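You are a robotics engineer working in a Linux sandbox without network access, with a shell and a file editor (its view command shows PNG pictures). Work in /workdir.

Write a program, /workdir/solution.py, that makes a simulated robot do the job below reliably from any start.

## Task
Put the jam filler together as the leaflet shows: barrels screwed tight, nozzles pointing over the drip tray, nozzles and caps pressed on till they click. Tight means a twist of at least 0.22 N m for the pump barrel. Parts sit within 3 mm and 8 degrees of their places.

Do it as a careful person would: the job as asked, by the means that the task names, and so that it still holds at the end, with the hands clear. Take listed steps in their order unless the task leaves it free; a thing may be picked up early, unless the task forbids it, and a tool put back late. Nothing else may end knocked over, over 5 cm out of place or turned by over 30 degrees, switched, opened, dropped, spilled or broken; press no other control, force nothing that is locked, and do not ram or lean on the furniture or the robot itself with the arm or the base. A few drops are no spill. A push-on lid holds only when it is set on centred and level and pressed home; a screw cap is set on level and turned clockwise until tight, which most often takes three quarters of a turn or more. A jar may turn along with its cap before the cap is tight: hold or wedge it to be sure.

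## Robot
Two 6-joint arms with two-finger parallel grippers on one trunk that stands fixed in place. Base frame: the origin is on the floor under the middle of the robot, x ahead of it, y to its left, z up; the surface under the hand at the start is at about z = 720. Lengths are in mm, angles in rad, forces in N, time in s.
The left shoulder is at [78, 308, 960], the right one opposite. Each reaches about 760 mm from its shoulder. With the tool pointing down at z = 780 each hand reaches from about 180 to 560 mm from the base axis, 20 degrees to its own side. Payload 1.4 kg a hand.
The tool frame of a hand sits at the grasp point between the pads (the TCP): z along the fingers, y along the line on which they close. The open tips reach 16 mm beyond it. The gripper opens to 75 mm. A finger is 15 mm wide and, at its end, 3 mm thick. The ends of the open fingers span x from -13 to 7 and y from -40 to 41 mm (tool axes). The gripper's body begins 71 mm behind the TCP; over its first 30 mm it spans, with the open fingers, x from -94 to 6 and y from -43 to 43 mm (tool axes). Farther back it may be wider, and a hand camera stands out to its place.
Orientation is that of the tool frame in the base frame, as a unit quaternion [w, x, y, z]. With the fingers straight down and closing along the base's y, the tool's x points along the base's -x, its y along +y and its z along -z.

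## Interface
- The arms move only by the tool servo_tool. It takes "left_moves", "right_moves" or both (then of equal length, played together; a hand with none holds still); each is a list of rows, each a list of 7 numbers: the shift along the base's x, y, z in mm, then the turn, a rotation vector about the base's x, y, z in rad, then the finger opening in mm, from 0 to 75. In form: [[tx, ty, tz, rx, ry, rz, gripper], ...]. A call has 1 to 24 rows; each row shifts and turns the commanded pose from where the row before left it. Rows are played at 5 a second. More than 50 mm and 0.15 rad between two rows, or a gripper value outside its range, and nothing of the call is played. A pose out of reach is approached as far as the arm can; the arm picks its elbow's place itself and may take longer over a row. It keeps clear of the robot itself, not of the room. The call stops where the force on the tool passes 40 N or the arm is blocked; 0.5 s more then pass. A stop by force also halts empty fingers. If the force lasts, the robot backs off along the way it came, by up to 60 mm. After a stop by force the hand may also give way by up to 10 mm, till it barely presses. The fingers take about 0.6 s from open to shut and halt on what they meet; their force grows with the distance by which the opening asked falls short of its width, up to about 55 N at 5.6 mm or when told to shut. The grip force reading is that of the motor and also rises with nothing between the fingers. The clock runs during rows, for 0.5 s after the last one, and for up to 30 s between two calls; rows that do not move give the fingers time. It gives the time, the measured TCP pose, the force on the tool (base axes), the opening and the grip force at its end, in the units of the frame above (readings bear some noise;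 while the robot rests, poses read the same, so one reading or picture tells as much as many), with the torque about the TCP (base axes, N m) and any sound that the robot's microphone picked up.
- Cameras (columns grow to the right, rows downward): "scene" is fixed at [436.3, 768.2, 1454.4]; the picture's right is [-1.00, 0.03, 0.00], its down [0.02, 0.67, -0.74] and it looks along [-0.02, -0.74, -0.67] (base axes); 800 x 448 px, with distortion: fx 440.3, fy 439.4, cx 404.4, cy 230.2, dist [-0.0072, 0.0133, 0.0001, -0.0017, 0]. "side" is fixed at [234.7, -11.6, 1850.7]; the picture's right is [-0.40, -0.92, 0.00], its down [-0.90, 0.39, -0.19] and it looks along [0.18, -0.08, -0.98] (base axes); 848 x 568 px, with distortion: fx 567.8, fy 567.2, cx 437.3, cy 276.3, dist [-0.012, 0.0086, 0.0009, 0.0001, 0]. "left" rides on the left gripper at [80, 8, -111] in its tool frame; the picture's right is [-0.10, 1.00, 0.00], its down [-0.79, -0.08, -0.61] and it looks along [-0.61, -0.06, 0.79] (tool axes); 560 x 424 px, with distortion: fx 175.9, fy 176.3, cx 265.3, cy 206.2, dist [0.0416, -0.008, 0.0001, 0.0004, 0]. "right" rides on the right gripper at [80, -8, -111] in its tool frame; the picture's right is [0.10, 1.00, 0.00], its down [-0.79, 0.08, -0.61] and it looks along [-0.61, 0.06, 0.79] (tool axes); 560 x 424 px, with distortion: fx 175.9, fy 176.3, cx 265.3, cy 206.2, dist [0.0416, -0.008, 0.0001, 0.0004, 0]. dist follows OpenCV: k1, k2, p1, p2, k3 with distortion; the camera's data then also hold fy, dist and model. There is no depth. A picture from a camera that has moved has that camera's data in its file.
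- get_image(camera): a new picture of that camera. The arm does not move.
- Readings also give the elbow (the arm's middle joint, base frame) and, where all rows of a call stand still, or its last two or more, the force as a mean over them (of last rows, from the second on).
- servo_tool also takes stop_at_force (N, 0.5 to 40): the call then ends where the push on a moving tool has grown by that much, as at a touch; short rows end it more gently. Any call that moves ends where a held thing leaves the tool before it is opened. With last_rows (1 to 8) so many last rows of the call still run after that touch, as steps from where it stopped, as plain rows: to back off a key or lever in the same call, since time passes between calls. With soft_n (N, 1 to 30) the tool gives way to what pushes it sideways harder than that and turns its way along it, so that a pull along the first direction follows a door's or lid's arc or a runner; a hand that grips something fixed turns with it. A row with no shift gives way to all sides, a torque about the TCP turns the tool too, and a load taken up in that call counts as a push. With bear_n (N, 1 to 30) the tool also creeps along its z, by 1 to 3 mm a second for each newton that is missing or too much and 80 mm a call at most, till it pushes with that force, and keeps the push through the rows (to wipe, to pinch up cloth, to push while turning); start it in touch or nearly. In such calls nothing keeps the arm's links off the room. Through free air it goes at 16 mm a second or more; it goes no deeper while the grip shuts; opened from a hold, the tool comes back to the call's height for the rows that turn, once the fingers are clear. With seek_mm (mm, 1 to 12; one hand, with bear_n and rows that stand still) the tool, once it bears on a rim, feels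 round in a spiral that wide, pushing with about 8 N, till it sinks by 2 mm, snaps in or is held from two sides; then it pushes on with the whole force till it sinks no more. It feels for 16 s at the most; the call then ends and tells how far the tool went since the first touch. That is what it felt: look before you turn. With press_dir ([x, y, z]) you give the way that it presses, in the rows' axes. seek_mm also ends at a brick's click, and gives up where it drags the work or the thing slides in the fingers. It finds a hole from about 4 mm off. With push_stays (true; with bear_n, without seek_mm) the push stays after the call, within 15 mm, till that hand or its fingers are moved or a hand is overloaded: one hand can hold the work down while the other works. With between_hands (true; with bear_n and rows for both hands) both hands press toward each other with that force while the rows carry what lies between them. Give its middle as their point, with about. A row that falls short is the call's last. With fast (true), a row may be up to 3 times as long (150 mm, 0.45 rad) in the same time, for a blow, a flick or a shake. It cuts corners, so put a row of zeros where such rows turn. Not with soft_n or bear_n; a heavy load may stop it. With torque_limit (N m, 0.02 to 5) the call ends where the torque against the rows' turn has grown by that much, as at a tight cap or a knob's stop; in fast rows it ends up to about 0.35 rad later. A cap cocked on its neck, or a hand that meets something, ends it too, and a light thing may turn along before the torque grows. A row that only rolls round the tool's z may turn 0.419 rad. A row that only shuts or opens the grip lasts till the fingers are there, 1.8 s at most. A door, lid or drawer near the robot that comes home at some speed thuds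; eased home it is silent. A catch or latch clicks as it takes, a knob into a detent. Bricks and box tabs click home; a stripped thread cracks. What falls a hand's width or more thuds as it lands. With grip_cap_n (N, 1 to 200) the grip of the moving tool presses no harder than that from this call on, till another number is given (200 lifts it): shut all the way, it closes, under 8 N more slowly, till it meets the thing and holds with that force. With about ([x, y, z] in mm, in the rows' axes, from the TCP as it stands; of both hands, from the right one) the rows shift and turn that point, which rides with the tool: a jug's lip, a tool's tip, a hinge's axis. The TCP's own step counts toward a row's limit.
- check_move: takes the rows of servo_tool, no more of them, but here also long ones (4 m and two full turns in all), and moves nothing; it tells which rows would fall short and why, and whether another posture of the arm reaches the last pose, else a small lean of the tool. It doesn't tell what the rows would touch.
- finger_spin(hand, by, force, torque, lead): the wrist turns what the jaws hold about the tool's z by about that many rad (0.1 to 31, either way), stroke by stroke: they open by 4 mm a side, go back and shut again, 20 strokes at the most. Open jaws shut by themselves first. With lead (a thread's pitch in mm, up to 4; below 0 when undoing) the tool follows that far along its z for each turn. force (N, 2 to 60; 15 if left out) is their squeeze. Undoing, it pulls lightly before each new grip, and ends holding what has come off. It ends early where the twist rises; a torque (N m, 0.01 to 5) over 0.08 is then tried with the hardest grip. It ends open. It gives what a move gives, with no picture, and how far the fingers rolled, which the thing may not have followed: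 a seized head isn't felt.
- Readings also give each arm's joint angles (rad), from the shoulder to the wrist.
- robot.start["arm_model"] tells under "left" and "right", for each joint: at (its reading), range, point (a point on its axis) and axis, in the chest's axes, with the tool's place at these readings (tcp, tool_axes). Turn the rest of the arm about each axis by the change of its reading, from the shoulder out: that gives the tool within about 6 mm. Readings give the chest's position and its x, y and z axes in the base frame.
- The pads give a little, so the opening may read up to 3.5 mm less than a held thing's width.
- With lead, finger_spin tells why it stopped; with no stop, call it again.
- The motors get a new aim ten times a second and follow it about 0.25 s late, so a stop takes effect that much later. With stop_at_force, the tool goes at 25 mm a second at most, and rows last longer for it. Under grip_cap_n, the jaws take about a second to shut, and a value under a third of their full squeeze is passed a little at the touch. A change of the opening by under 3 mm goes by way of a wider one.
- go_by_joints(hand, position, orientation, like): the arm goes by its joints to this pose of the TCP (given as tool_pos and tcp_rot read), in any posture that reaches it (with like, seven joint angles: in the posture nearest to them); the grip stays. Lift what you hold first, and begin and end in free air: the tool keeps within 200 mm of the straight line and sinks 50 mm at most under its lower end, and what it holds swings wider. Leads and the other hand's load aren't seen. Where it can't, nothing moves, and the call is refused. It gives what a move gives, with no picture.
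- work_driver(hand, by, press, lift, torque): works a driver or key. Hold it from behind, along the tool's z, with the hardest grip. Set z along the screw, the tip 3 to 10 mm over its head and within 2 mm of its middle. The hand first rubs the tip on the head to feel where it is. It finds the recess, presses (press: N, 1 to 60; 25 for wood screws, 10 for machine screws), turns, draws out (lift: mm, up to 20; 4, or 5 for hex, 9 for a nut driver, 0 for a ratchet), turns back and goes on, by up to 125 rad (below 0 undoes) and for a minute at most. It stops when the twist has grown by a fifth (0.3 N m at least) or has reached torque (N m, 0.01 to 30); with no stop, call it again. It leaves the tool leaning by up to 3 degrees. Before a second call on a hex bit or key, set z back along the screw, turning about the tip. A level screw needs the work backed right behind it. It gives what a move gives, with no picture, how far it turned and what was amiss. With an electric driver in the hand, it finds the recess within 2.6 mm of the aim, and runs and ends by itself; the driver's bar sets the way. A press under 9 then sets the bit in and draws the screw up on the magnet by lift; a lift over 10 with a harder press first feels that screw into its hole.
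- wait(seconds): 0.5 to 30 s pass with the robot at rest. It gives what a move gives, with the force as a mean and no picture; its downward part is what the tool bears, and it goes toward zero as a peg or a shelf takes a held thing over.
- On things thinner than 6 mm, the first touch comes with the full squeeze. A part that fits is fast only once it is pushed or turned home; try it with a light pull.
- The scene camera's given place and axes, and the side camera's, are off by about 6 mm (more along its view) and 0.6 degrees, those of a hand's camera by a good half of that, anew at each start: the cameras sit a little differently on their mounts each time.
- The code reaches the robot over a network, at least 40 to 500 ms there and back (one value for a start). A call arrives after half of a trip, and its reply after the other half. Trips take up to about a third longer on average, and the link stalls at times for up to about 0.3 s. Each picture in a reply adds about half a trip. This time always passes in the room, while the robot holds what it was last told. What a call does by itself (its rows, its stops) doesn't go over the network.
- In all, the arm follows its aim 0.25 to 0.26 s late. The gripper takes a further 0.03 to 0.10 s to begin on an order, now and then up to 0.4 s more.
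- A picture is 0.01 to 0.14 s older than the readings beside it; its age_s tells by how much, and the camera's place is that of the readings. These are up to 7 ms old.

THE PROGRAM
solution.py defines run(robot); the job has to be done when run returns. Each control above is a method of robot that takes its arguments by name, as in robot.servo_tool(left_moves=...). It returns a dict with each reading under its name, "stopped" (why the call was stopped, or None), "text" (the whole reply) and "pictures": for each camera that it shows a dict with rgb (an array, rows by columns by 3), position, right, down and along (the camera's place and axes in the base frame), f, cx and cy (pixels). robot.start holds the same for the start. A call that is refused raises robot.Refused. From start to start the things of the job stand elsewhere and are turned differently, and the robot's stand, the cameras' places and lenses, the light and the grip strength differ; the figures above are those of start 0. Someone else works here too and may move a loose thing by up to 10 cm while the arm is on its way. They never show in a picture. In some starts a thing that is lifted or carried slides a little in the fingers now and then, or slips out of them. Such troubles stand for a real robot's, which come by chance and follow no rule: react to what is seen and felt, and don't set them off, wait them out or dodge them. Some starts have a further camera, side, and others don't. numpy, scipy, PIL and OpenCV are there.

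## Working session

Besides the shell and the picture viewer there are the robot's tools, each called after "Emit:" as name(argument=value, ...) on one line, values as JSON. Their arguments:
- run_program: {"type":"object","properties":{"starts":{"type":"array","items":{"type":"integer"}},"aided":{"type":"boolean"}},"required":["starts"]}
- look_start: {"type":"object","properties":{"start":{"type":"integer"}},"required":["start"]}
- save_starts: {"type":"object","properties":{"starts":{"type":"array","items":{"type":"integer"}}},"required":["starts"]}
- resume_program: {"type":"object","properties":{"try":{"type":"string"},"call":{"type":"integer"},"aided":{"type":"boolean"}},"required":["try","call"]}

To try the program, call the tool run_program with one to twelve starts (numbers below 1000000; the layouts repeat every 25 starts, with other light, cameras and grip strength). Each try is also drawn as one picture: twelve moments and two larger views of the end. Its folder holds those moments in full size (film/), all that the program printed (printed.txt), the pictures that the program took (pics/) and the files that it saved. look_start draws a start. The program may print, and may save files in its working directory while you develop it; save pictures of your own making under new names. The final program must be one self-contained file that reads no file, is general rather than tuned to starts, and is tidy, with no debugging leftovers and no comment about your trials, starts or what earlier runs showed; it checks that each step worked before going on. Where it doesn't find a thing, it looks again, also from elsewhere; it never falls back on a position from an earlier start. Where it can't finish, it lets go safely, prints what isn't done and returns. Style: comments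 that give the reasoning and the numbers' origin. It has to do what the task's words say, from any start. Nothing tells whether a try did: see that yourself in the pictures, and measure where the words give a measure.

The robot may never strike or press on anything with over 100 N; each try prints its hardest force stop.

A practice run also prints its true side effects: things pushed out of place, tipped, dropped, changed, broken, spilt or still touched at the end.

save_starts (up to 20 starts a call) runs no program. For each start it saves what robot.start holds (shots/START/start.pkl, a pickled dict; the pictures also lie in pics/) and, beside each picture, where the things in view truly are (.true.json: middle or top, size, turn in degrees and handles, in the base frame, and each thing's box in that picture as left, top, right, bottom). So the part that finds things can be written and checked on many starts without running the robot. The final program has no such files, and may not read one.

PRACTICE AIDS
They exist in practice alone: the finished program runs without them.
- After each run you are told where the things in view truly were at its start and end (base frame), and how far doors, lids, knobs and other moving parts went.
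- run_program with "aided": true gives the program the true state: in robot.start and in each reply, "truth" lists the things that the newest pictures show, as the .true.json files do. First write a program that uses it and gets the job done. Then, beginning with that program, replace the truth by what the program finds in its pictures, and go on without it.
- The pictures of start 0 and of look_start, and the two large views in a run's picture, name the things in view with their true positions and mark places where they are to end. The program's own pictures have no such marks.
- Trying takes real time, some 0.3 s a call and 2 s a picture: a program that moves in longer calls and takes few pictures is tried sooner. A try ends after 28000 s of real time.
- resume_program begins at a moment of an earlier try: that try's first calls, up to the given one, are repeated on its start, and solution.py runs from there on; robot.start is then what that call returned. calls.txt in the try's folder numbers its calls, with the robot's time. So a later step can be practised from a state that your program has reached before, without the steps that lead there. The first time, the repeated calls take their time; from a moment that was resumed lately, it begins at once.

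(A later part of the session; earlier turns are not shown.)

```bash
cd /workdir; wc -l src/*.py; cat src/m5_plan.py
```

```text
   145 src/m1_kin.py
   322 src/m2_shapes.py
   496 src/m3_world.py
   262 src/m4_find.py
   320 src/m5_plan.py
   195 src/m6_arms.py
   327 src/m7_sight.py
   432 src/m8_job.py
  2499 total
from m4_find import *  #DEV
from collections import namedtuple
from functools import lru_cache


# --------------------------------------------------------------------------
# Planning: what is in the way, how to hold a part, which way to go
# --------------------------------------------------------------------------

DEAR = 14.0                         # a plan that costs more is worth comparing with one that takes two legs
TRUNK = Thing("trunk", np.eye(4))
FINGERTIPS = np.array([0.0, 0.0, 10.0])         # the middle of the pads' ends, in the tool's frame


def other_hand(hand):
    return HANDS[hand == "left"]


# Where an arm may wait (x, y, heading): drawn in, clear of the other arm's work and of the walls.
PARKING = {"left": ((240, 400, 0), (330, 480, 0.3), (120, 520, 1.2)), "right": ((240, -330, 0),)}
Parking = namedtuple("Parking", "pose links")


def parking(world, hand, eye):
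    """The place where the waiting arm hides least of the table from this eye."""
    table = grid(np.arange(340, 700, 20), np.arange(-260, 400, 20), TABLE + 20).reshape(-1, 3)
    places = []
    for x, y, heading in PARKING[hand]:
        frames = chain(hand, inverse(hand, shift(x, y, 980) @ tool(heading, 0.15))[0])
        links = (("upper arm", 1), ("forearm", 2), ("wrist", 3), ("palm", -1))
        places.append(Parking(frames[-1], [Thing(kind, frames[i]) for kind, i in links]))
    return min(places, key=lambda place: world.hidden(eye, table, place.links).sum())


@lru_cache
def finger_balls(opening):
    """Balls (x, y, z, radius) over both fingers. The radii are margins, which grow away from the tips."""
    zs, backs, thicks = np.array(FINGER[::-1], float).T
    balls = []
    for z in np.linspace(16, -58, 11):
        back, thick = np.interp(z, zs, backs), np.interp(z, zs, thicks)
        for i, x in enumerate(np.linspace(7, back, int((7 - back) / 12) + 2)):
            for y in (0, thick) if i == 0 or x == back else (thick,):
                balls += [(x, sign * (opening / 2 + y), z, 1.5 + (16 - z) / 20) for sign in (-1, 1)]
    return np.array(balls)


def body_balls(hand):
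    """Balls over the gripper's body, its motor, the camera's stalk and, last, the camera."""
    return np.array([(x, y, -86, 21) for x in np.linspace(-79, -9, 5) for y in np.linspace(-30, 30, 4)]
                    + [(-44, 0, z, 40) for z in (-115, -145, -175)]
                    + [(x, 0, -120, 17) for x in (0, 18, 36, 54, 72)] + [(92, 8 * SIDE[hand], -116, 25)], float)


def clearance(world, hand, poses, q, opening, part=None, carried=False):
    """How far the arm keeps from everything in these tool poses. The fingers may graze the table, and touch
    the part. The other arm is parked meanwhile, and the robot won't come within some 30 mm of it."""
    things = [t for t in world.things if t is not part and t.holder not in HANDS] + [TRUNK]
    rough = [t for t in things if t.kind == "room"]     # drawn so generously that a part may stand inside it
    frames = chain(hand, q)
    fingers, body = finger_balls(round(opening)), body_balls(hand)
    links = np.concatenate([apply(frames[2], [(x, 0, 55.0) for x in (0, 80, 160)]),
                            apply(frames[3], [(0, 0, 0), (0, 0, -WRIST), (60, 0, -WRIST)])], 1)
    bulk = np.concatenate([apply(poses, body[:, :3]), links], 1), np.r_[body[:, 3], [60.0] * 3, [50.0] * 3]
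    tips = apply(poses, fingers[:, :3]), fingers[:, 3]
    found = [gaps(world, *bulk, things), (bulk[0][..., 2] - bulk[1]).min(1) - TABLE,
             gaps(world, bulk[0], bulk[1] + 30, world.parking[other_hand(hand)].links),
             gaps(world, *tips, [t for t in things if t not in rough]), np.maximum(5 + gaps(world, *tips, rough), 1),
             np.where((tips[0][..., 2] - tips[1]).min(1) > TABLE - 3.5, AMPLE, -AMPLE)]
    camera = apply(poses, body[-1:, :3])
    for link, frame in (("upper arm", frames[1]), ("forearm", frames[2])):
        found.append(SHAPES[link].distance(apply(inv(frame), camera)[:, 0]) - body[-1, 3])
    if carried:
        corners = apply(poses, apply(part.pose, part.shape.corners))
        found += [gaps(world, corners, np.full(corners.shape[1], 4.0), things), corners[..., 2].min(1) - TABLE]
    return np.min(found, 0)


# A way to hold a part: the tool's pose in the part's frame, the width between the pads,
# and the openings to come with and to leave with.
Grip = namedtuple("Grip", "pose width opening release tilt")

# Where each kind is held: x, y, heading, the height of the fingertips above its foot, and the width there.
# The hopper is wider than the jaws and the tray lies close by the block, so these are pinched by a wall.
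HOLDS = {
    "tray": [(53.7, 0, h, 9, 2.5) for h in (-np.pi / 2, np.pi / 2)] + [(0, y, 0, 9, 2.5) for y in (-23.7, 23.7)],
    "nozzle": [(0, 0, h, 19.5, 20.4) for h in np.radians(np.arange(-45, 46, 7.5))],
    "valve": [(0, 0, 0, 12.3, 13.2)],
    "ring": [(0, 0, 0, 0.8, 45.6)],
    "barrel": [(0, 0, 0, 42, 41.5)],
    "piston": [(0, 0, 0, 58, 14)],
    "bar": [(0, 0, 0, 10, 20.4), (0, 0, np.pi / 2, 11.5, 62)],
    "cap": [(0, 0, 0, 6, 22.6)],
    "hopper": [(0, y, 0, 101, 4) for y in (-43, 43)],
    "follower": [(0, 0, 0, 44, 16.8)],
    "lid": [(0, 0, 0, 15, 18.6)],
}
# Further holds for a part that lies: a nozzle with one finger over its spout, a valve by its disc.
ODD_HOLDS = {"nozzle": [(0, 0, h, 28.5, 20.4) for h in np.radians([-90, -75, 75, 90])],
             "valve": [(0, 0, 0, -1, 22.6)]}


@lru_cache
def grips(kind, odd=False):
    """The arms reach the filler only with the tool leaning forward, so each hold comes in many tilts; with odd,
    in all in which the part is not in the gripper's way. The lowest corner of the fingertips, which lies 7 mm
    beside and 6 mm beyond the pads' middle, stays at the hold's height."""
    out, usual = [], range(-10, 66, 5)
    for x, y, heading, height, width in HOLDS[kind] + ODD_HOLDS.get(kind, []) * odd:
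        for tilt in np.radians([*usual, *range(70, 350, 10)] if odd else usual):
            pads = shift(x, y, height + max(7 * abs(np.sin(tilt)) + 6 * np.cos(tilt), 6))
            pose = pads @ turn(2, heading) @ tool(0, tilt) @ shift(-FINGERTIPS)
            gripper = np.vstack([finger_balls(round(width)), body_balls("left")])[:, :3]
            if not odd or SHAPES[kind].distance(apply(pose, gripper)).min() > -1.5:
                out.append(Grip(pose, width, min(width + 19, 75), width + 9, tilt))
    if odd and kind == "cap":       # and by its ends
        out += [Grip(shift(0, 0, 10.7) @ turn(0, side) @ shift(-FINGERTIPS), 21.5, 40, 30, side) for side in (-1.571, 1.571)]
    return out


def twins(kind):
    """The turns about its axis that leave a part as it was."""
    return turn(2, np.linspace(0, 2 * np.pi, 48 if kind in ROUND else 1 if kind == "nozzle" else 2, endpoint=False))


class Site:
    """A pose of a part with the way straight up from it, and what it costs a hand to hold the part there:
    for each grip and each of the part's twins, more near the joints' limits, and inf beyond them.
    A part is never held quite as planned, so once it is in the hand, the margins are let off by slack (mm)."""

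    def __init__(self, world, hand, part, pose, rise, ways, slack=0.0):
        self.world, self.hand, self.part, self.ways, self.slack = world, hand, part, ways, slack
        self.middle, self.known = apply(pose, part.shape.ball[0]), {}
        self.poses = (shift(0, 0, np.linspace(0, rise, 3))[:, None, None] @ pose @ twins(part.kind)
                      @ np.array([g.pose for g in ways])[:, None])
        body, heights = body_balls(hand), self.poses[0, :, :, 2]
        able = (heights[..., :3] @ body[:, :3].T + heights[..., 3:] - body[:, 3]).min(-1) > TABLE - slack
        self.q, self.costs = np.zeros((3, *able.shape, 6)), np.full(able.shape, np.inf)
        if able.any():
            self.q[:, able], room = world.joints_for(hand, self.poses[:, able])
            room, q = room.min(0), self.q[0, able]
            self.costs[able] = np.where(room > 0.02 - slack / 100, 3 * np.clip(1 - room / 0.3, 0, None) ** 2
                                        + 0.15 * q[:, 5] ** 2 + 0.5 * (q[:, 4] - np.pi / 2) ** 2
                                        + 6 * np.clip(0.85 - q[:, 2], 0, None) ** 2, np.inf)

    def rate_view(self, blindness):
        """An upright tool sees and presses better than a leaning one. And add so much cost for the share of
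        the way down on which the hand's camera can't see the part."""
        able = np.isfinite(self.costs)
        eyes = apply(self.poses[:, able], body_balls(self.hand)[-1:, :3]).reshape(-1, 3)
        others = [t for t in self.world.things if t not in (self.part, self.part.holder) and t.kind != "room"]
        self.costs[able] += (lean_of(self.poses[0, able] @ DOWN) ** 2
                             + blindness * self.world.hidden(self.middle, eyes, others).reshape(3, -1).mean(0))
        return self

    def best(self, i, opening):
        """The cost of grip i with what is in the way counted in, and the twin that gives it."""
        costs, able = self.costs[i].copy(), np.isfinite(self.costs[i])
        if able.any() and (i, opening) not in self.known:
            gap = clearance(self.world, self.hand, self.poses[:, i, able].reshape(-1, 4, 4),
                            self.q[:, i, able].reshape(-1, 6), opening, self.part).reshape(3, -1).min(0)
            costs[able] += np.where(gap > -self.slack, 4 * np.clip(1 - gap / 9, 0, None) ** 2, np.inf)
            self.known[i, opening] = costs.min(), twins(self.part.kind)[costs.argmin()]
        return self.known.get((i, opening), (np.inf, None))


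# A plan: which hand holds the part how, as which of its twins it is taken up, and where on the table
# it is put down to be gripped anew (None: it goes straight to its place).
Plan = namedtuple("Plan", "cost hand grip take stop", defaults=(np.inf, None, None, None, None))


def best_leg(takes, gives, failed):
    """The cheapest way for one hand to get the part from its site among takes to that among gives.
    Setting down counts more than taking up, and what is like the plans that failed is shunned."""
    tries, best = [], Plan()
    for take, give in zip(takes, gives):
        for i, grip in enumerate(take.ways):
            own = sum(0.3 + 0.6 * (abs(p.grip.tilt - grip.tilt) < 0.05) for p in failed if p.hand == take.hand)
            tries.append((own + take.costs[i].min() + 1.5 * give.costs[i].min(), own, i, grip, take, give))
    for least, own, i, grip, take, give in sorted(tries, key=lambda t: t[0]):
        if least >= best.cost:
            break
        cost, twin = take.best(i, grip.opening)
        if cost < best.cost:
            cost += own + 1.5 * give.best(i, grip.release)[0]
        if cost < best.cost:
            best = Plan(cost, take.hand, grip, twin)
    return best


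def uprights(kind, heading):
    """The attitudes in which a part can be let go so that it stands. A nozzle can't. A valve is too low
    for the tool to turn it all the way up, but it tips only at 58 degrees, and so rights itself from 35."""
    leaning = [turn(2, a) @ turn(0, 0.6) for a in np.arange(12) * np.pi / 6]
    return [] if kind == "nozzle" else [turn(2, heading)] + leaning * (kind == "valve")


def stops(world, part, hand, attitude, count):
    """Poses in which the part, turned like that, could be put on the table, the handiest first."""
    pose, others = laid(part.kind, attitude), [t for t in world.things if t is not part and t.holder not in HANDS]
    edge = 330 if lean_of(attitude) > 0.2 else 300      # what lies may roll, and the table ends at 245
    places = grid(np.arange(edge, 520, 30), np.arange(-420, 500, 30), TABLE).reshape(-1, 3)
    reach = norm(apply(pose, part.shape.corners)[:, :2]).max() + 20
    room = gaps(world, places[:, None] + np.array([4, 15, 40])[:, None] * UP, np.full(3, reach), others)
    cost = norm(places[:, :2] - (380, 220 * SIDE[hand])) + 0.3 * norm(places - world.pose(part)[:3, 3]) - 6 * room
    kept = []
    for place in places[[i for i in np.argsort(cost) if room[i] > 0]]:
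        if len(kept) < count and all(norm(place - other) > 50 for other in kept):
            kept.append(place)
    return [shift(place) @ pose for place in kept]


def plan_for(world, part, goal, rise, failed, slack=0.0):
    """The plan for the part's next leg to the goal, which it enters from rise above. Where no grip suits both ends,
    it is first stood on a handy spot; where none suits that either, it is first laid there on its side."""
    fallen = bool(lean_of(world.pose(part)) > 0.2)
    ways = grips(part.kind, fallen or slack > 0)
    if fallen and slack:        # hard by the table or other things, the fingers may come less wide and less deep
        ways = ways + [g._replace(pose=g.pose @ shift(0, 0, -2.5), opening=g.release + 2) for g in ways]

    def sites(pose, rise=50, slack=0.0, blindness=3):
        return [Site(world, hand, part, pose, rise, ways, slack).rate_view(blindness) for hand in HANDS]

    @lru_cache
    def handy(lying):
        attitudes = sideways(part.kind, 12) if lying else uprights(part.kind, yaw_of(goal))
        return [(stop, sites(stop)) for hand in HANDS for attitude in attitudes
                for stop in stops(world, part, hand, attitude, 2 if lean_of(attitude) < 0.2 else 1)]

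    def onward(takes, failed, may_lie):
        best = best_leg(takes, end, failed)
        for lying in (False, True)[:1 + may_lie]:
            for stop, gives in handy(lying) if best.cost > DEAR else ():
                first = best_leg(takes, gives, failed)
                if first.cost + 4 < best.cost:
                    rest = 4 + (onward(gives, (), False).cost if lying else 0)
                    best = min(best, first._replace(cost=first.cost + rest, stop=stop), key=lambda p: p.cost)
        return best

    end = sites(goal, rise, blindness=0)
    plan = onward(sites(world.pose(part), slack=slack), failed, fallen)
    return plan if plan.hand or slack else plan_for(world, part, goal, rise, failed, 4.0)


def stroke_plan(world, hand, barrel, pose):
    """How this hand can best turn a barrel that has this pose: the merit, the grip, and the headings at which
    a stroke begins and ends. Long strokes are best, by an upright tool, and not at the arm's full stretch."""
    ways, best = grips("barrel"), (-np.inf, None, 0, 0)
    site = Site(world, hand, barrel, pose, 12, ways)
    headings = wrap(yaw_of(twins("barrel")))
    order = np.argsort(headings)
    for i, grip in enumerate(ways):
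        free = site.costs[i] < 2.4
        if free.any():
            free[free] = clearance(world, hand, site.poses[0, i, free], site.q[0, i, free], grip.opening, barrel) > 3
        for able, bonus in ((free, 0), (free & (site.q[:, i, :, 2].min(0) > 0.68), 1.2)):
            for run in np.split(order, np.flatnonzero(~able[order])):
                run = headings[run[able[run]]]
                if len(run) > 3:
                    middle, half = (run[0] + run[-1]) / 2, min((run[-1] - run[0]) / 2, 1.2)
                    merit = bonus + 2 * half - abs(grip.tilt)
                    best = max(best, (merit, grip, middle + half, middle - half), key=lambda b: b[0])
    return best


def within_reach(world, hand, pose, spare=0.15):
    """The joints for this pose, drawn back toward the shoulder as far as is needed, and kept off their ends."""
    back = (shoulder(hand) - pose[:3, 3]) * (1, 1, 0)
    q, room = world.joints_for(hand, shift(np.arange(0, 240, 4)[:, None] * back / norm(back)) @ pose)
    return q[np.argmax(np.minimum(room, spare) - 1e-4 * np.arange(len(room)))].clip(JOINT_LOW + 0.02, JOINT_HIGH - 0.02)


def route(world, hand, goal, opening, part=None):
    """Joint angles at the corners of a way to the goal: up, across and down. It crosses above the tallest
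    loose part, since one may have been moved, and higher where that clears the filler better."""
    ends = world.tool(hand), goal
    first, last = world.joints[hand], world.joints_for(hand, goal)[0].clip(JOINT_LOW + 0.005, JOINT_HIGH - 0.005)
    below = np.vstack([finger_balls(round(opening))[:, :3], body_balls(hand)[-1:, :3] + (18, 0, 18)]
                      + ([apply(part.pose, part.shape.corners)] if part else []))
    hang = max(p[2, 3] - apply(p, below)[:, 2].min() for p in ends)
    near = norm(ends[0][:2, 3] - goal[:2, 3]) < 40
    best = (-np.inf, None)
    for floor in ([0] if near else []) + [110, 140, 170, 200, 230, 260]:
        tops = [within_reach(world, hand, shift(0, 0, TABLE + floor + hang - p[2, 3]) @ p)
                if p[2, 3] < TABLE + floor + hang else q for p, q in zip(ends, (first, last))]
        corners = np.array([first, *tops, last])
        q = np.vstack([np.linspace(a, b, int(np.abs(b - a).max() / 0.035) + 2) for a, b in zip(corners, corners[1:])])
        poses = world.pose_at(hand, q)
        gap = clearance(world, hand, poses, q, opening, part, part is not None)
        # The ends are as they are; away from them the arm is to keep more and more distance.
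        away = np.minimum(*(norm(poses[:, :3, 3] - p[:3, 3]) / 4 + g for p, g in zip(ends, gap[[0, -1]])))
        merit = (gap - np.minimum(away, 20)).min()
        if merit > best[0] + 1:
            best = merit, corners
        if merit > -3:
            break
    return best[1]


def overhead(world, hand, pose, load):
    """The pose, raised as far as that keeps the arm clearer of everything and it still reaches."""
    rises = np.arange(0, 140, 20)
    q = np.array([within_reach(world, hand, shift(0, 0, rise) @ pose) for rise in rises])
    poses = world.pose_at(hand, q)
    gap = np.minimum(clearance(world, hand, poses, q, 75, load, load is not None), 20)
    return poses[np.argmax(gap - 0.1 * rises - 100 * (world.joints_for(hand, poses)[1] < 0))]


def close_ups(world, point):
    """Two ways (hand and tool pose) to see a point from some 200 mm. The camera sees best just short of the
    fingers, so the point is put 75 mm beyond the TCP; the farther out, the more the tool has to lean."""
    ways = []
    for hand in HANDS:
        away = point - shoulder(hand)
        for side in (-0.8, 0, 0.8):
            pose = tool(np.arctan2(away[1], away[0]) + side, np.clip((norm(away[:2]) - 380) / 450, 0, 0.65))
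            pose = overhead(world, hand, shift(point) @ pose @ shift(-15, 0, -75), world.load(hand))
            eye = (pose @ world.mount[hand])[:3, 3]
            ways.append((norm(eye - point) + 300 * world.hidden(eye, point[None] - 15 * UP, world.things)[0], hand, pose))
    return [way[1:] for way in sorted(ways, key=lambda w: w[0])[:2]]
```

```bash
cd /workdir; cat src/m8_job.py
```

```text
from m7_sight import *  #DEV


# --------------------------------------------------------------------------
# The job
# --------------------------------------------------------------------------

# A step of the leaflet: the part, its place on the base, and the heights of its foot over the table
# when it sits, when it first meets what it goes into, and when it is let go.
Step = namedtuple("Step", "kind at seat entry free")
STEPS = ([Step("tray", (-89.0, 0.0), 11, 17, 12)]
         + [Step("nozzle", at, 46, 59, 46) for at in NOZZLE_SOCKETS]
         + [Step("valve", at, 44.5, 66, 57) for at in NECKS]     # lower down the fingers would wedge in the neck
         + [Step("ring", at, 44.5, 66, 46.5) for at in NECKS]
         + [Step("barrel", at, 61.5, 66, 61.5) for at in NECKS]  # so far on top of the thread
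         + [Step("piston", at, 66.5, 122.5, 69) for at in NECKS]
         + [Step("bar", (0.0, 0.0), 141.3, 164.5, 142)]
         + [Step("cap", at, 149.5, 164.5, 149.5) for at in NECKS]
         + [Step("hopper", HOPPER_SOCKET, 44.5, 64, 46), Step("follower", HOPPER_SOCKET, 90.5, 162.5, 98),
            Step("lid", HOPPER_SOCKET, 155.5, 162.5, 155.5)])
CLICKS = ("nozzle", "cap")
SCREWED_HOME, PITCH = 52.5, 3.0     # the height of a tight barrel's foot, and how far it sinks in a turn
ROD_TIP = (0.0, 0.0, 98.0)
DOWNWARD = [0, 0, -1]
FULL_GRIP = 200
ATTEMPTS = 8


class BadHold(Trouble):
    """The part should be put down and taken anew."""


class Job:
    def __init__(self, robot):
        self.arms = Arms(robot)
        self.world, self.sight = self.arms.world, Sight(self.arms)
        self.fitted = {}                # step: the part that sits there
        self.tried = {step: [] for step in STEPS}       # step: the plans made for it so far
        self.hand = self.grip = None    # the hand at work, and how it holds its part

    # ---- where things belong

    def seated(self, kind, at=None):
        return [part for step, part in self.fitted.items() if step.kind == kind and at in (None, step.at)]

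    def place(self, step, height):
        """The part's pose in the base's frame with its foot at this height. Pistons and hopper have play,
        so what goes onto them is aimed at them as they stand."""
        if step.kind in ("bar", "cap"):
            tips = [apply(p.pose, ROD_TIP) for p in self.seated("piston", step.at if step.kind == "cap" else None)]
            along = tips[0] - tips[-1]
            return shift(*np.mean(tips, 0)[:2], height) @ turn(2, np.arctan2(along[1], along[0]))
        if step.kind in ("follower", "lid"):
            hopper = self.seated("hopper")[0].pose
            return shift(*apply(hopper, (0, 0, height - hopper[2, 3]))[:2], height)
        return shift(*step.at, height) @ turn(2, np.pi / 2 if step.kind == "tray" else 0)

    def goal(self, step, height):
        return self.world.pose(self.sight.base) @ self.place(step, height)

    def on_base(self, part):
        return inv(self.world.pose(self.sight.base)) @ self.world.pose(part)

    def sits(self, step, part):
        """Whether the part is in its place: by the task's 3 mm and 8 degrees, and 1 mm for what the cameras miss."""
        pose, place = self.on_base(part), self.place(step, step.seat)
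        skew = 0 if part.kind in ROUND else np.abs(wrap(yaw_of(place @ twins(part.kind)) - yaw_of(pose))).min()
        return norm((pose - place)[:3, 3]) < 4 and max(lean_of(pose), skew) < np.radians(8)

    def report(self, tag, step, part):  #DEV
        T = self.on_base(part); d = between(self.place(step, T[2, 3]), T); r = self.arms.reply; h = part.holder  #DEV
        self.arms.robot.log(f"  {tag} t{r['time_s']:.0f} off{d[:2]} z{T[2, 3]:.1f} lean{np.degrees(T[:2, 2])}" + ("" if part.kind in ROUND else f" yaw{np.degrees(wrap(2 * d[5]) / 2):.1f}"), self.sight.tell(part), f"F{r[h + '_ft_force']} w{r[h + '_width']}" if h in HANDS else "", r.get("heard", ""), "|", self.arms.robot.true(part.kind, self.world.pose(part)))  #DEV

    # ---- taking up and putting down

    def take(self, part, plan):
        arms, world, hand, grip = self.arms, self.world, plan.hand, plan.grip

        def above(height):
            pose = world.pose(part)     # a finger has to go in by the hopper's mouth, however that lies
            return shift(height * (pose[:3, 2] if part.kind == "hopper" else UP)) @ pose @ plan.take @ grip.pose

        self.hand, self.grip = hand, grip
        arms.travel(hand, above(50), grip.opening)
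        self.sight.check_table(*self.sight.confirm(hand, part))
        self.sight.check_table(*self.sight.look("scene"))
        arms.go(hand, above(30))
        trim = arms.home_in(hand, above(16), [FINGERTIPS], 3)
        self.sight.confirm(hand, part)
        arms.home_in(hand, above(0), [FINGERTIPS], 1.6, trim)
        arms.stay(hand, opening=0, grip_cap_n=FULL_GRIP)
        # The pads give, so the opening reads up to 3.5 mm less than the part's width.
        if not max(grip.width - 4, 0.8) < world.width[hand] < grip.width + 3:
            arms.stay(hand, opening=grip.opening)
            raise Trouble(f"the {part.kind} wasn't gripped as meant")
        # The pads have centred the part and turned it parallel to themselves; the rest of its pose is as it was.
        meant, found = inv(grip.pose), inv(world.tool(hand)) @ world.pose(part) @ plan.take
        held, stand, gripped = apply(grip.pose, FINGERTIPS), (part.holder, part.pose), world.tool(hand)
        pivot = apply(found, held) * (1, 0, 1)
        pose = turn(1, between(meant, found)[4]) @ meant
        world.put(part, hand, shift(pivot - apply(pose, held)) @ pose, np.zeros(6))
        world.doubt(part, [1, 0.4, 1, 0.02, 0.03, 0.02], pivot)
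        arms.rise(hand, 45)
        seen = self.sight.check_hold(hand, part)
        rack = stand[0]
        if rack: arms.robot.log("   out of rack", arms.force(hand), "%.2f/%.0f" % agreement(seen, world.family(rack)), between(meant, part.pose) * (1, 1, 1, 57, 57, 57))  #DEV
        # The rack stands loose. If it comes along, the hand bears some 5 N more and the picture doesn't match.
        if rack and (arms.force(hand)[2] < -4.5 and agreement(seen, world.family(rack))[0] < 0.5
                     or doubtful(seen, world.family(rack), 0.3, 30)):
            arms.lower(hand, gripped)
            if world.tool(hand)[2, 3] < gripped[2, 3] + 5:      # else the part stands on the rim, so it was out
                arms.rest(hand)
                arms.stay(hand, opening=grip.opening)
                world.put(part, *stand, SEATED)
                world.doubt(rack, STANDING * (4, 4, 0, 0, 0, 2))
                raise Trouble(f"the {part.kind} doesn't come out of the rack")
            arms.rise(hand, 45)

    def way_to_hold(self, part, pose, rise):
        """Which twin of the part in hand is best set down at this pose, as it is held; None if none can be."""
        held = Grip(inv(part.pose), *self.grip[1:])
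        cost, twin = Site(self.world, self.hand, part, pose, rise, [held], slack=4).best(0, held.release)
        return twin if np.isfinite(cost) else None

    def spot_for(self, part, wish):
        """Where to put the part in hand down: at the pose wished for; else upright; else on its side."""
        world = self.world
        attitudes = uprights(part.kind, yaw_of(world.pose(part))) + sideways(part.kind, 12)
        for pose in wish + [p for attitude in attitudes for p in stops(world, part, self.hand, attitude, 12)]:
            twin = self.way_to_hold(part, shift(0, 0, 3) @ pose, 35)
            if twin is not None:
                return pose @ twin
        raise Trouble(f"there is no room to put the {part.kind} down")

    def put_down(self, part, *wish):
        """Put the part in hand on the table."""
        arms, world, hand, spot = self.arms, self.world, self.hand, self.spot_for(part, list(wish))

        def above(height):
            return shift(0, 0, height) @ spot @ inv(part.pose)

        arms.travel(hand, above(40))
        self.sight.check_hold(hand, part)
        trim = arms.home_in(hand, above(10), [part.pose[:3, 3]], 4)
        arms.lower(hand, above(-3), trim)
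        arms.rest(hand)
        self.report("put down", STEPS[0], part)  #DEV
        arms.stay(hand, opening=self.grip.release)
        pose = world.pose(part)
        if lean_of(spot) < 1:
            world.put(part, None, on_table(*pose[:2, 3], yaw_of(pose)), STANDING * (2, 2, 1, 1, 1, 2))
        else:
            world.put(part, None, *settled(part.kind, pose))
        arms.rise(hand, 45)
        self.sight.confirm(hand, part)

    # ---- setting in

    @staticmethod
    def passage(step):
        """The lowest height at which the arm has to be free with the part, and how far up from there."""
        return step.free + 2, max(step.entry + 20 - step.free, 35)

    def bring(self, step, part):
        """Carry the part over its place. Returns which of its twins is to be set in."""
        lowest, rise = self.passage(step)
        twin = self.way_to_hold(part, self.goal(step, lowest), rise)
        if twin is None:
            raise BadHold(f"the {part.kind} can't be set in as it is held")
        self.arms.travel(self.hand, self.goal(step, step.entry + 22) @ twin @ inv(part.pose))
        self.sight.check_filler(self.sight.check_hold(self.hand, part))
        self.report("brought", step, part)  #DEV
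        return twin

    def line_up(self, step, part, aim):
        """Bring the part just over the rim. All fits have about a millimetre of play, so the aim has to be
        better than that. Returns the command's trim."""
        arms, hand = self.arms, self.hand
        ends = [(-60.0, 0, 0), (60.0, 0, 0)] if step.kind == "bar" else [(0.0, 0, 0)]
        arms.line(hand, aim(step.entry + 16), pace=8)
        arms.anchor(hand)
        trim = arms.home_in(hand, aim(step.entry + 8), apply(part.pose, ends), 4)
        self.sight.check_filler(self.sight.check_hold(hand, part))
        trim = arms.home_in(hand, aim(step.entry + 4), apply(part.pose, ends), 1.5, trim)
        self.sight.check_hold(hand, part)
        self.report("by hand", step, part)  #DEV
        return arms.home_in(hand, aim(step.entry + 4), apply(part.pose, ends), 0.7, trim)

    def insert(self, step, part, twin):
        """Get the part past the rim and down. If it catches, feel round for the hole; failing that,
        back off and aim anew."""
        arms, world, hand, clicks = self.arms, self.world, self.hand, self.arms.clicks

        def aim(height):
            return self.goal(step, height) @ twin @ inv(part.pose)

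        def foot():
            return self.on_base(part)[2, 3]

        def caught():
            # A rim that holds the part up bends the arm, which reads as 2 mm of way, or as 5 for the hopper.
            return foot() > step.entry - 3.5 or (step.kind not in CLICKS and foot() > step.free + 8
                                                 and arms.force(hand)[2] > BORNE)

        for attempt in range(4):
            trim = self.line_up(step, part, aim)
            self.report("aimed", step, part)  #DEV
            arms.lower(hand, aim(max(step.entry - 7, step.free - 2)), trim)
            self.report("pushed", step, part)  #DEV
            # Feeling round ends with a push, which drives the fingers that hold a valve into the neck,
            # and tips the hopper in them.
            if caught() and step.kind not in ("valve", "hopper"):
                arms.stay(hand, 3, bear_n=4, seek_mm=4, press_dir=DOWNWARD)
                trim = np.zeros(6)
                self.report("sought", step, part)  #DEV
            if not caught() and step.kind in CLICKS:
                for force in (14, 20, 28):
                    if arms.clicks == clicks:
                        arms.stay(hand, 8, bear_n=force, press_dir=DOWNWARD)
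                        self.report(f"pressed {force}", step, part)  #DEV
            elif foot() < step.free - 4:
                arms.line(hand, shift(0, 0, step.free - foot()) @ world.tool(hand))
            elif not caught():
                arms.lower(hand, aim(step.free), trim)
                self.report("lowered", step, part)  #DEV
            # The hand is to rest where it is, or it would spring aside as it opens.
            arms.rest(hand)
            self.sight.touched(part)
            if step.kind in CLICKS and arms.clicks > clicks:
                return
            self.sight.check_hold(hand, part)
            self.report("rested", step, part)  #DEV
            # What needs no click drops the last of the way by itself, so less will do after a failure.
            allowed = min(3 * (1 if step.kind in CLICKS else attempt + 1), (step.entry - step.free) / 2)
            if foot() < step.free + allowed and norm((self.on_base(part) - self.place(step, foot()))[:2, 3]) < 4:
                return
            for piston in self.seated("piston") if step.kind in ("bar", "cap") else ():
                world.doubt(piston, [0.5, 0.5, 0, 0.01, 0.01, 0])
        raise BadHold(f"the {part.kind} doesn't go in")

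    def leave(self, step, part, twin):
        """Let the part go, and see that it sits."""
        arms, world, hand = self.arms, self.world, self.hand
        arms.stay(hand, opening=self.grip.release)
        world.put(part, self.sight.base, self.place(step, step.seat) @ twin, SEATED)
        part.fitted = True
        self.sight.touched()
        try:
            for _ in range(2):
                arms.rise(hand, 40)
                view, seen = self.sight.look(hand)
                due, score = self.sight.evidence([view], part)
                self.report(f"left {due:.0f}/{score:.2f}", step, part)  #DEV
                matches = score > 0.33 or part.kind != "valve" and agreement(seen, [part])[0] > 0.6
                if due > 8 and matches and self.sits(step, part):
                    self.fitted[step] = part
                    return
            raise Trouble(f"the {part.kind} doesn't sit in its place")
        except Trouble:
            world.forget(part)
            raise

    def fetch(self, step):
        """Get a part for this step into a hand, held so that it can be set in; that may take up to three legs."""
        world = self.world
        lowest, rise = self.passage(step)
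        for _ in range(4):
            loose = [t for t in self.sight.loose() if t.kind == step.kind]
            if not loose:
                raise Trouble(f"the {step.kind} isn't to be seen")
            plans = [(plan_for(world, t, self.goal(step, lowest), rise, self.tried[step]), t) for t in loose]
            plan, part = min(plans, key=lambda p: p[0].cost)
            if not plan.hand:
                break
            self.arms.robot.log(f"### {STEPS.index(step)} {step.kind} {plan.hand} tilt {np.degrees(plan.grip.tilt):.0f} cost {plan.cost:.1f} at", world.pose(part)[:3, 3], f"lean {np.degrees(lean_of(world.pose(part))):.0f}", "" if plan.stop is None else f"STOP {plan.stop[:3, 3]} lean {np.degrees(lean_of(plan.stop)):.0f}")  #DEV
            self.tried[step].append(plan)
            self.take(part, plan)
            if plan.stop is None:
                return part
            self.put_down(part, plan.stop)
        raise Trouble(f"there is no way to get the {step.kind} to its place")

    def fit_part(self, step):
        part = self.held() or self.fetch(step)
        twin = self.bring(step, part)
        self.insert(step, part, twin)
        self.leave(step, part, twin)

    def held(self):
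        return self.hand and self.world.load(self.hand)

    # ---- screwing

    def tighten(self, step):
        """Turn the barrel down, stroke by stroke. The arms reach it only leaning, so the whole hand swings
        round its axis. It is tight when it is down and two strokes running end early: one by the twist,
        the other by that too or by the pads slipping off."""
        arms, world, part = self.arms, self.world, self.fitted[step]
        plans = [(stroke_plan(world, hand, part, self.goal(step, SCREWED_HOME)), hand) for hand in HANDS]
        (_, grip, first, last), hand = max(plans, key=lambda p: p[0][0] + 0.3 * (p[1] == self.hand))
        if grip is None:
            raise Trouble("there is no room to turn the barrel")
        self.arms.robot.log(f"### screw {hand} tilt {np.degrees(grip.tilt):.0f} from {np.degrees(first):.0f} to {np.degrees(last):.0f}")  #DEV

        def at(heading):
            # 2 mm deeper in the pads than for carrying, lest its corners wedge it out at their edge
            return self.goal(step, part.pose[2, 3]) @ turn(2, heading) @ shift(2, 0, 0) @ grip.pose

        def heading():
            return yaw_of(inv(self.goal(step, 0)) @ world.tool(hand) @ inv(grip.pose))

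        def swing(to, sink=0.0, **options):
            angles = np.linspace(heading(), to, int(abs(to - heading()) / 0.12) + 2)[1:]
            return arms.play(hand, [arms.aim_for(hand, shift(0, 0, -sink) @ at(a)) for a in angles], **options)

        def stroke(start, end):
            arms.line(hand, at(heading()))
            if swing(start):
                raise Trouble("the hand met something beside the barrel")
            arms.anchor(hand)
            self.sight.touched()
            self.sight.check_filler(self.sight.look(hand)[1])
            arms.go(hand, at(start))
            # The pads slip at about 0.4 N m under 22 N, which spares the thread and doesn't turn the base along.
            arms.stay(hand, 3, opening=0, grip_cap_n=22)
            if world.width[hand] < grip.width / 2:
                world.forget(self.fitted.pop(step))
                raise Trouble("the barrel isn't where it was")
            if not grip.width - 4 < world.width[hand] < grip.width + 3:
                raise Trouble("the barrel wasn't gripped as meant")
            # Till the thread has taken, the hand presses down lightly; it would else drift up and lift the barrel off.
            sink = (at(start) - world.tool(hand))[2, 3] + 4 if part.pose[2, 3] > SCREWED_HOME + 5 else 0
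            stopped = swing(end, sink, torque_limit=0.26)
            self.report(f"stroke {np.degrees(start - heading()):.0f} M{arms.reply[hand + '_torque'][2]} {(stopped or '')[30:70]}", step, part)  #DEV
            sunk = min(PITCH * (start - heading()) / (2 * np.pi), max(part.pose[2, 3] - SCREWED_HOME, 0))
            part.pose = shift(0, 0, -sunk) @ part.pose
            world.doubt(part, [0, 0, 0.6, 0, 0, 0])
            arms.stay(hand, opening=grip.opening)
            return stopped

        self.hand, self.grip = hand, grip
        # Over the barrel the tool leans a little more, since the readings are far off with the arm at full stretch.
        leaning = shift(FINGERTIPS) @ turn(1, -0.25) @ shift(-FINGERTIPS)
        arms.travel(hand, shift(0, 0, 45) @ at((first + last) / 2) @ leaning, grip.opening)
        self.sight.check_filler(self.sight.look(hand)[1])
        arms.go(hand, at((first + last) / 2), pace=10)
        stops = []
        for _ in range(int(30 / (first - last)) + 4):       # the thread has three turns; allow for half as much again
            stopped = stroke(first, last)
            stops = stops + [stopped] if stopped else []
            if len(stops) < 2 or not any("torque" in stop for stop in stops):
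                continue
            if part.pose[2, 3] < SCREWED_HOME + 4:
                arms.rise(hand, 45)
                self.sight.look(hand)
                self.report("tight", step, part)  #DEV
                return
            stroke(last, first)     # it binds too early, so it has caught askew: turn it back
            stops = []
        raise Trouble("the barrel doesn't get tight")

    # ---- the whole

    def get_clear(self):
        """Take the hand up from whatever it was doing. A part that doesn't come along is let go."""
        arms, world, hand, part = self.arms, self.world, self.hand, self.held()
        arms.rest(hand)
        if part:
            goal = world.pose_at(hand, within_reach(world, hand, shift(0, 0, 60) @ world.tool(hand), 0.02))
            if not arms.line(hand, goal, stop_at_force=TOUCH):
                return
            world.forget(part)
        if not arms.opening[hand]:
            arms.stay(hand, opening=min(world.width[hand] + 9, 75))
        arms.rise(hand, 45)

    def recover(self, step, trouble):
        """Get the hand clear, and see how things stand now. A part that has slipped may have dropped home."""
        near = self.world.tool(self.hand)[:3, 3] if self.hand else None
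        if self.hand:
            self.get_clear()
        vacant = [s for s in STEPS if s.kind == step.kind and s not in self.fitted and self.sight.base]
        self.sight.survey(near, [(s.kind, self.sight.base, self.place(s, s.seat)) for s in vacant])
        for other in vacant:
            for part in self.sight.loose():
                if part.kind == other.kind and self.sits(other, part):
                    self.world.hand_over(part, self.sight.base)
                    self.fitted[other], part.fitted = part, True
        if isinstance(trouble, BadHold) and self.held() and step.kind != "nozzle":      # a nozzle can't stand
            if step.kind == "cap" and "cap" in self.world.lost:     # its ends look alike, so it may be upside down
                self.held().pose = self.held().pose @ shift(0, 0, 21.5) @ turn(0, np.pi)
            self.put_down(self.held())

    def carry_out(self, step):
        """Do a step, with a new look round after each failure. Returns whether it is done."""
        trouble = None
        for _ in range(ATTEMPTS):
            try:
                if trouble or not self.sight.base:
                    self.recover(step, trouble)
                if not self.sight.base:
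                    raise Trouble("the filler's base isn't to be seen")
                if step not in self.fitted:
                    self.fit_part(step)
                if step.kind == "barrel":
                    self.tighten(step)
                return True
            except Trouble as error:
                self.arms.robot.trouble(error, step.kind)  #DEV
                print(f"{step.kind}: {error}")
                trouble = error
        return False

    def withdraw(self):
        """Put down what is still held, and take both hands clear."""
        if self.hand:
            with suppress(Trouble):
                self.get_clear()
            with suppress(Trouble):
                if self.held():
                    self.put_down(self.held())
        for hand in HANDS:
            with suppress(Trouble):
                self.arms.park(hand)

    def run(self):
        for i, step in enumerate(STEPS):
            self.arms.robot.checkpoint(self, f"{i}")  #DEV
            if not self.carry_out(step):
                print("Not done:", ", ".join(s.kind for s in STEPS[i:]))
                break
        self.withdraw()
```

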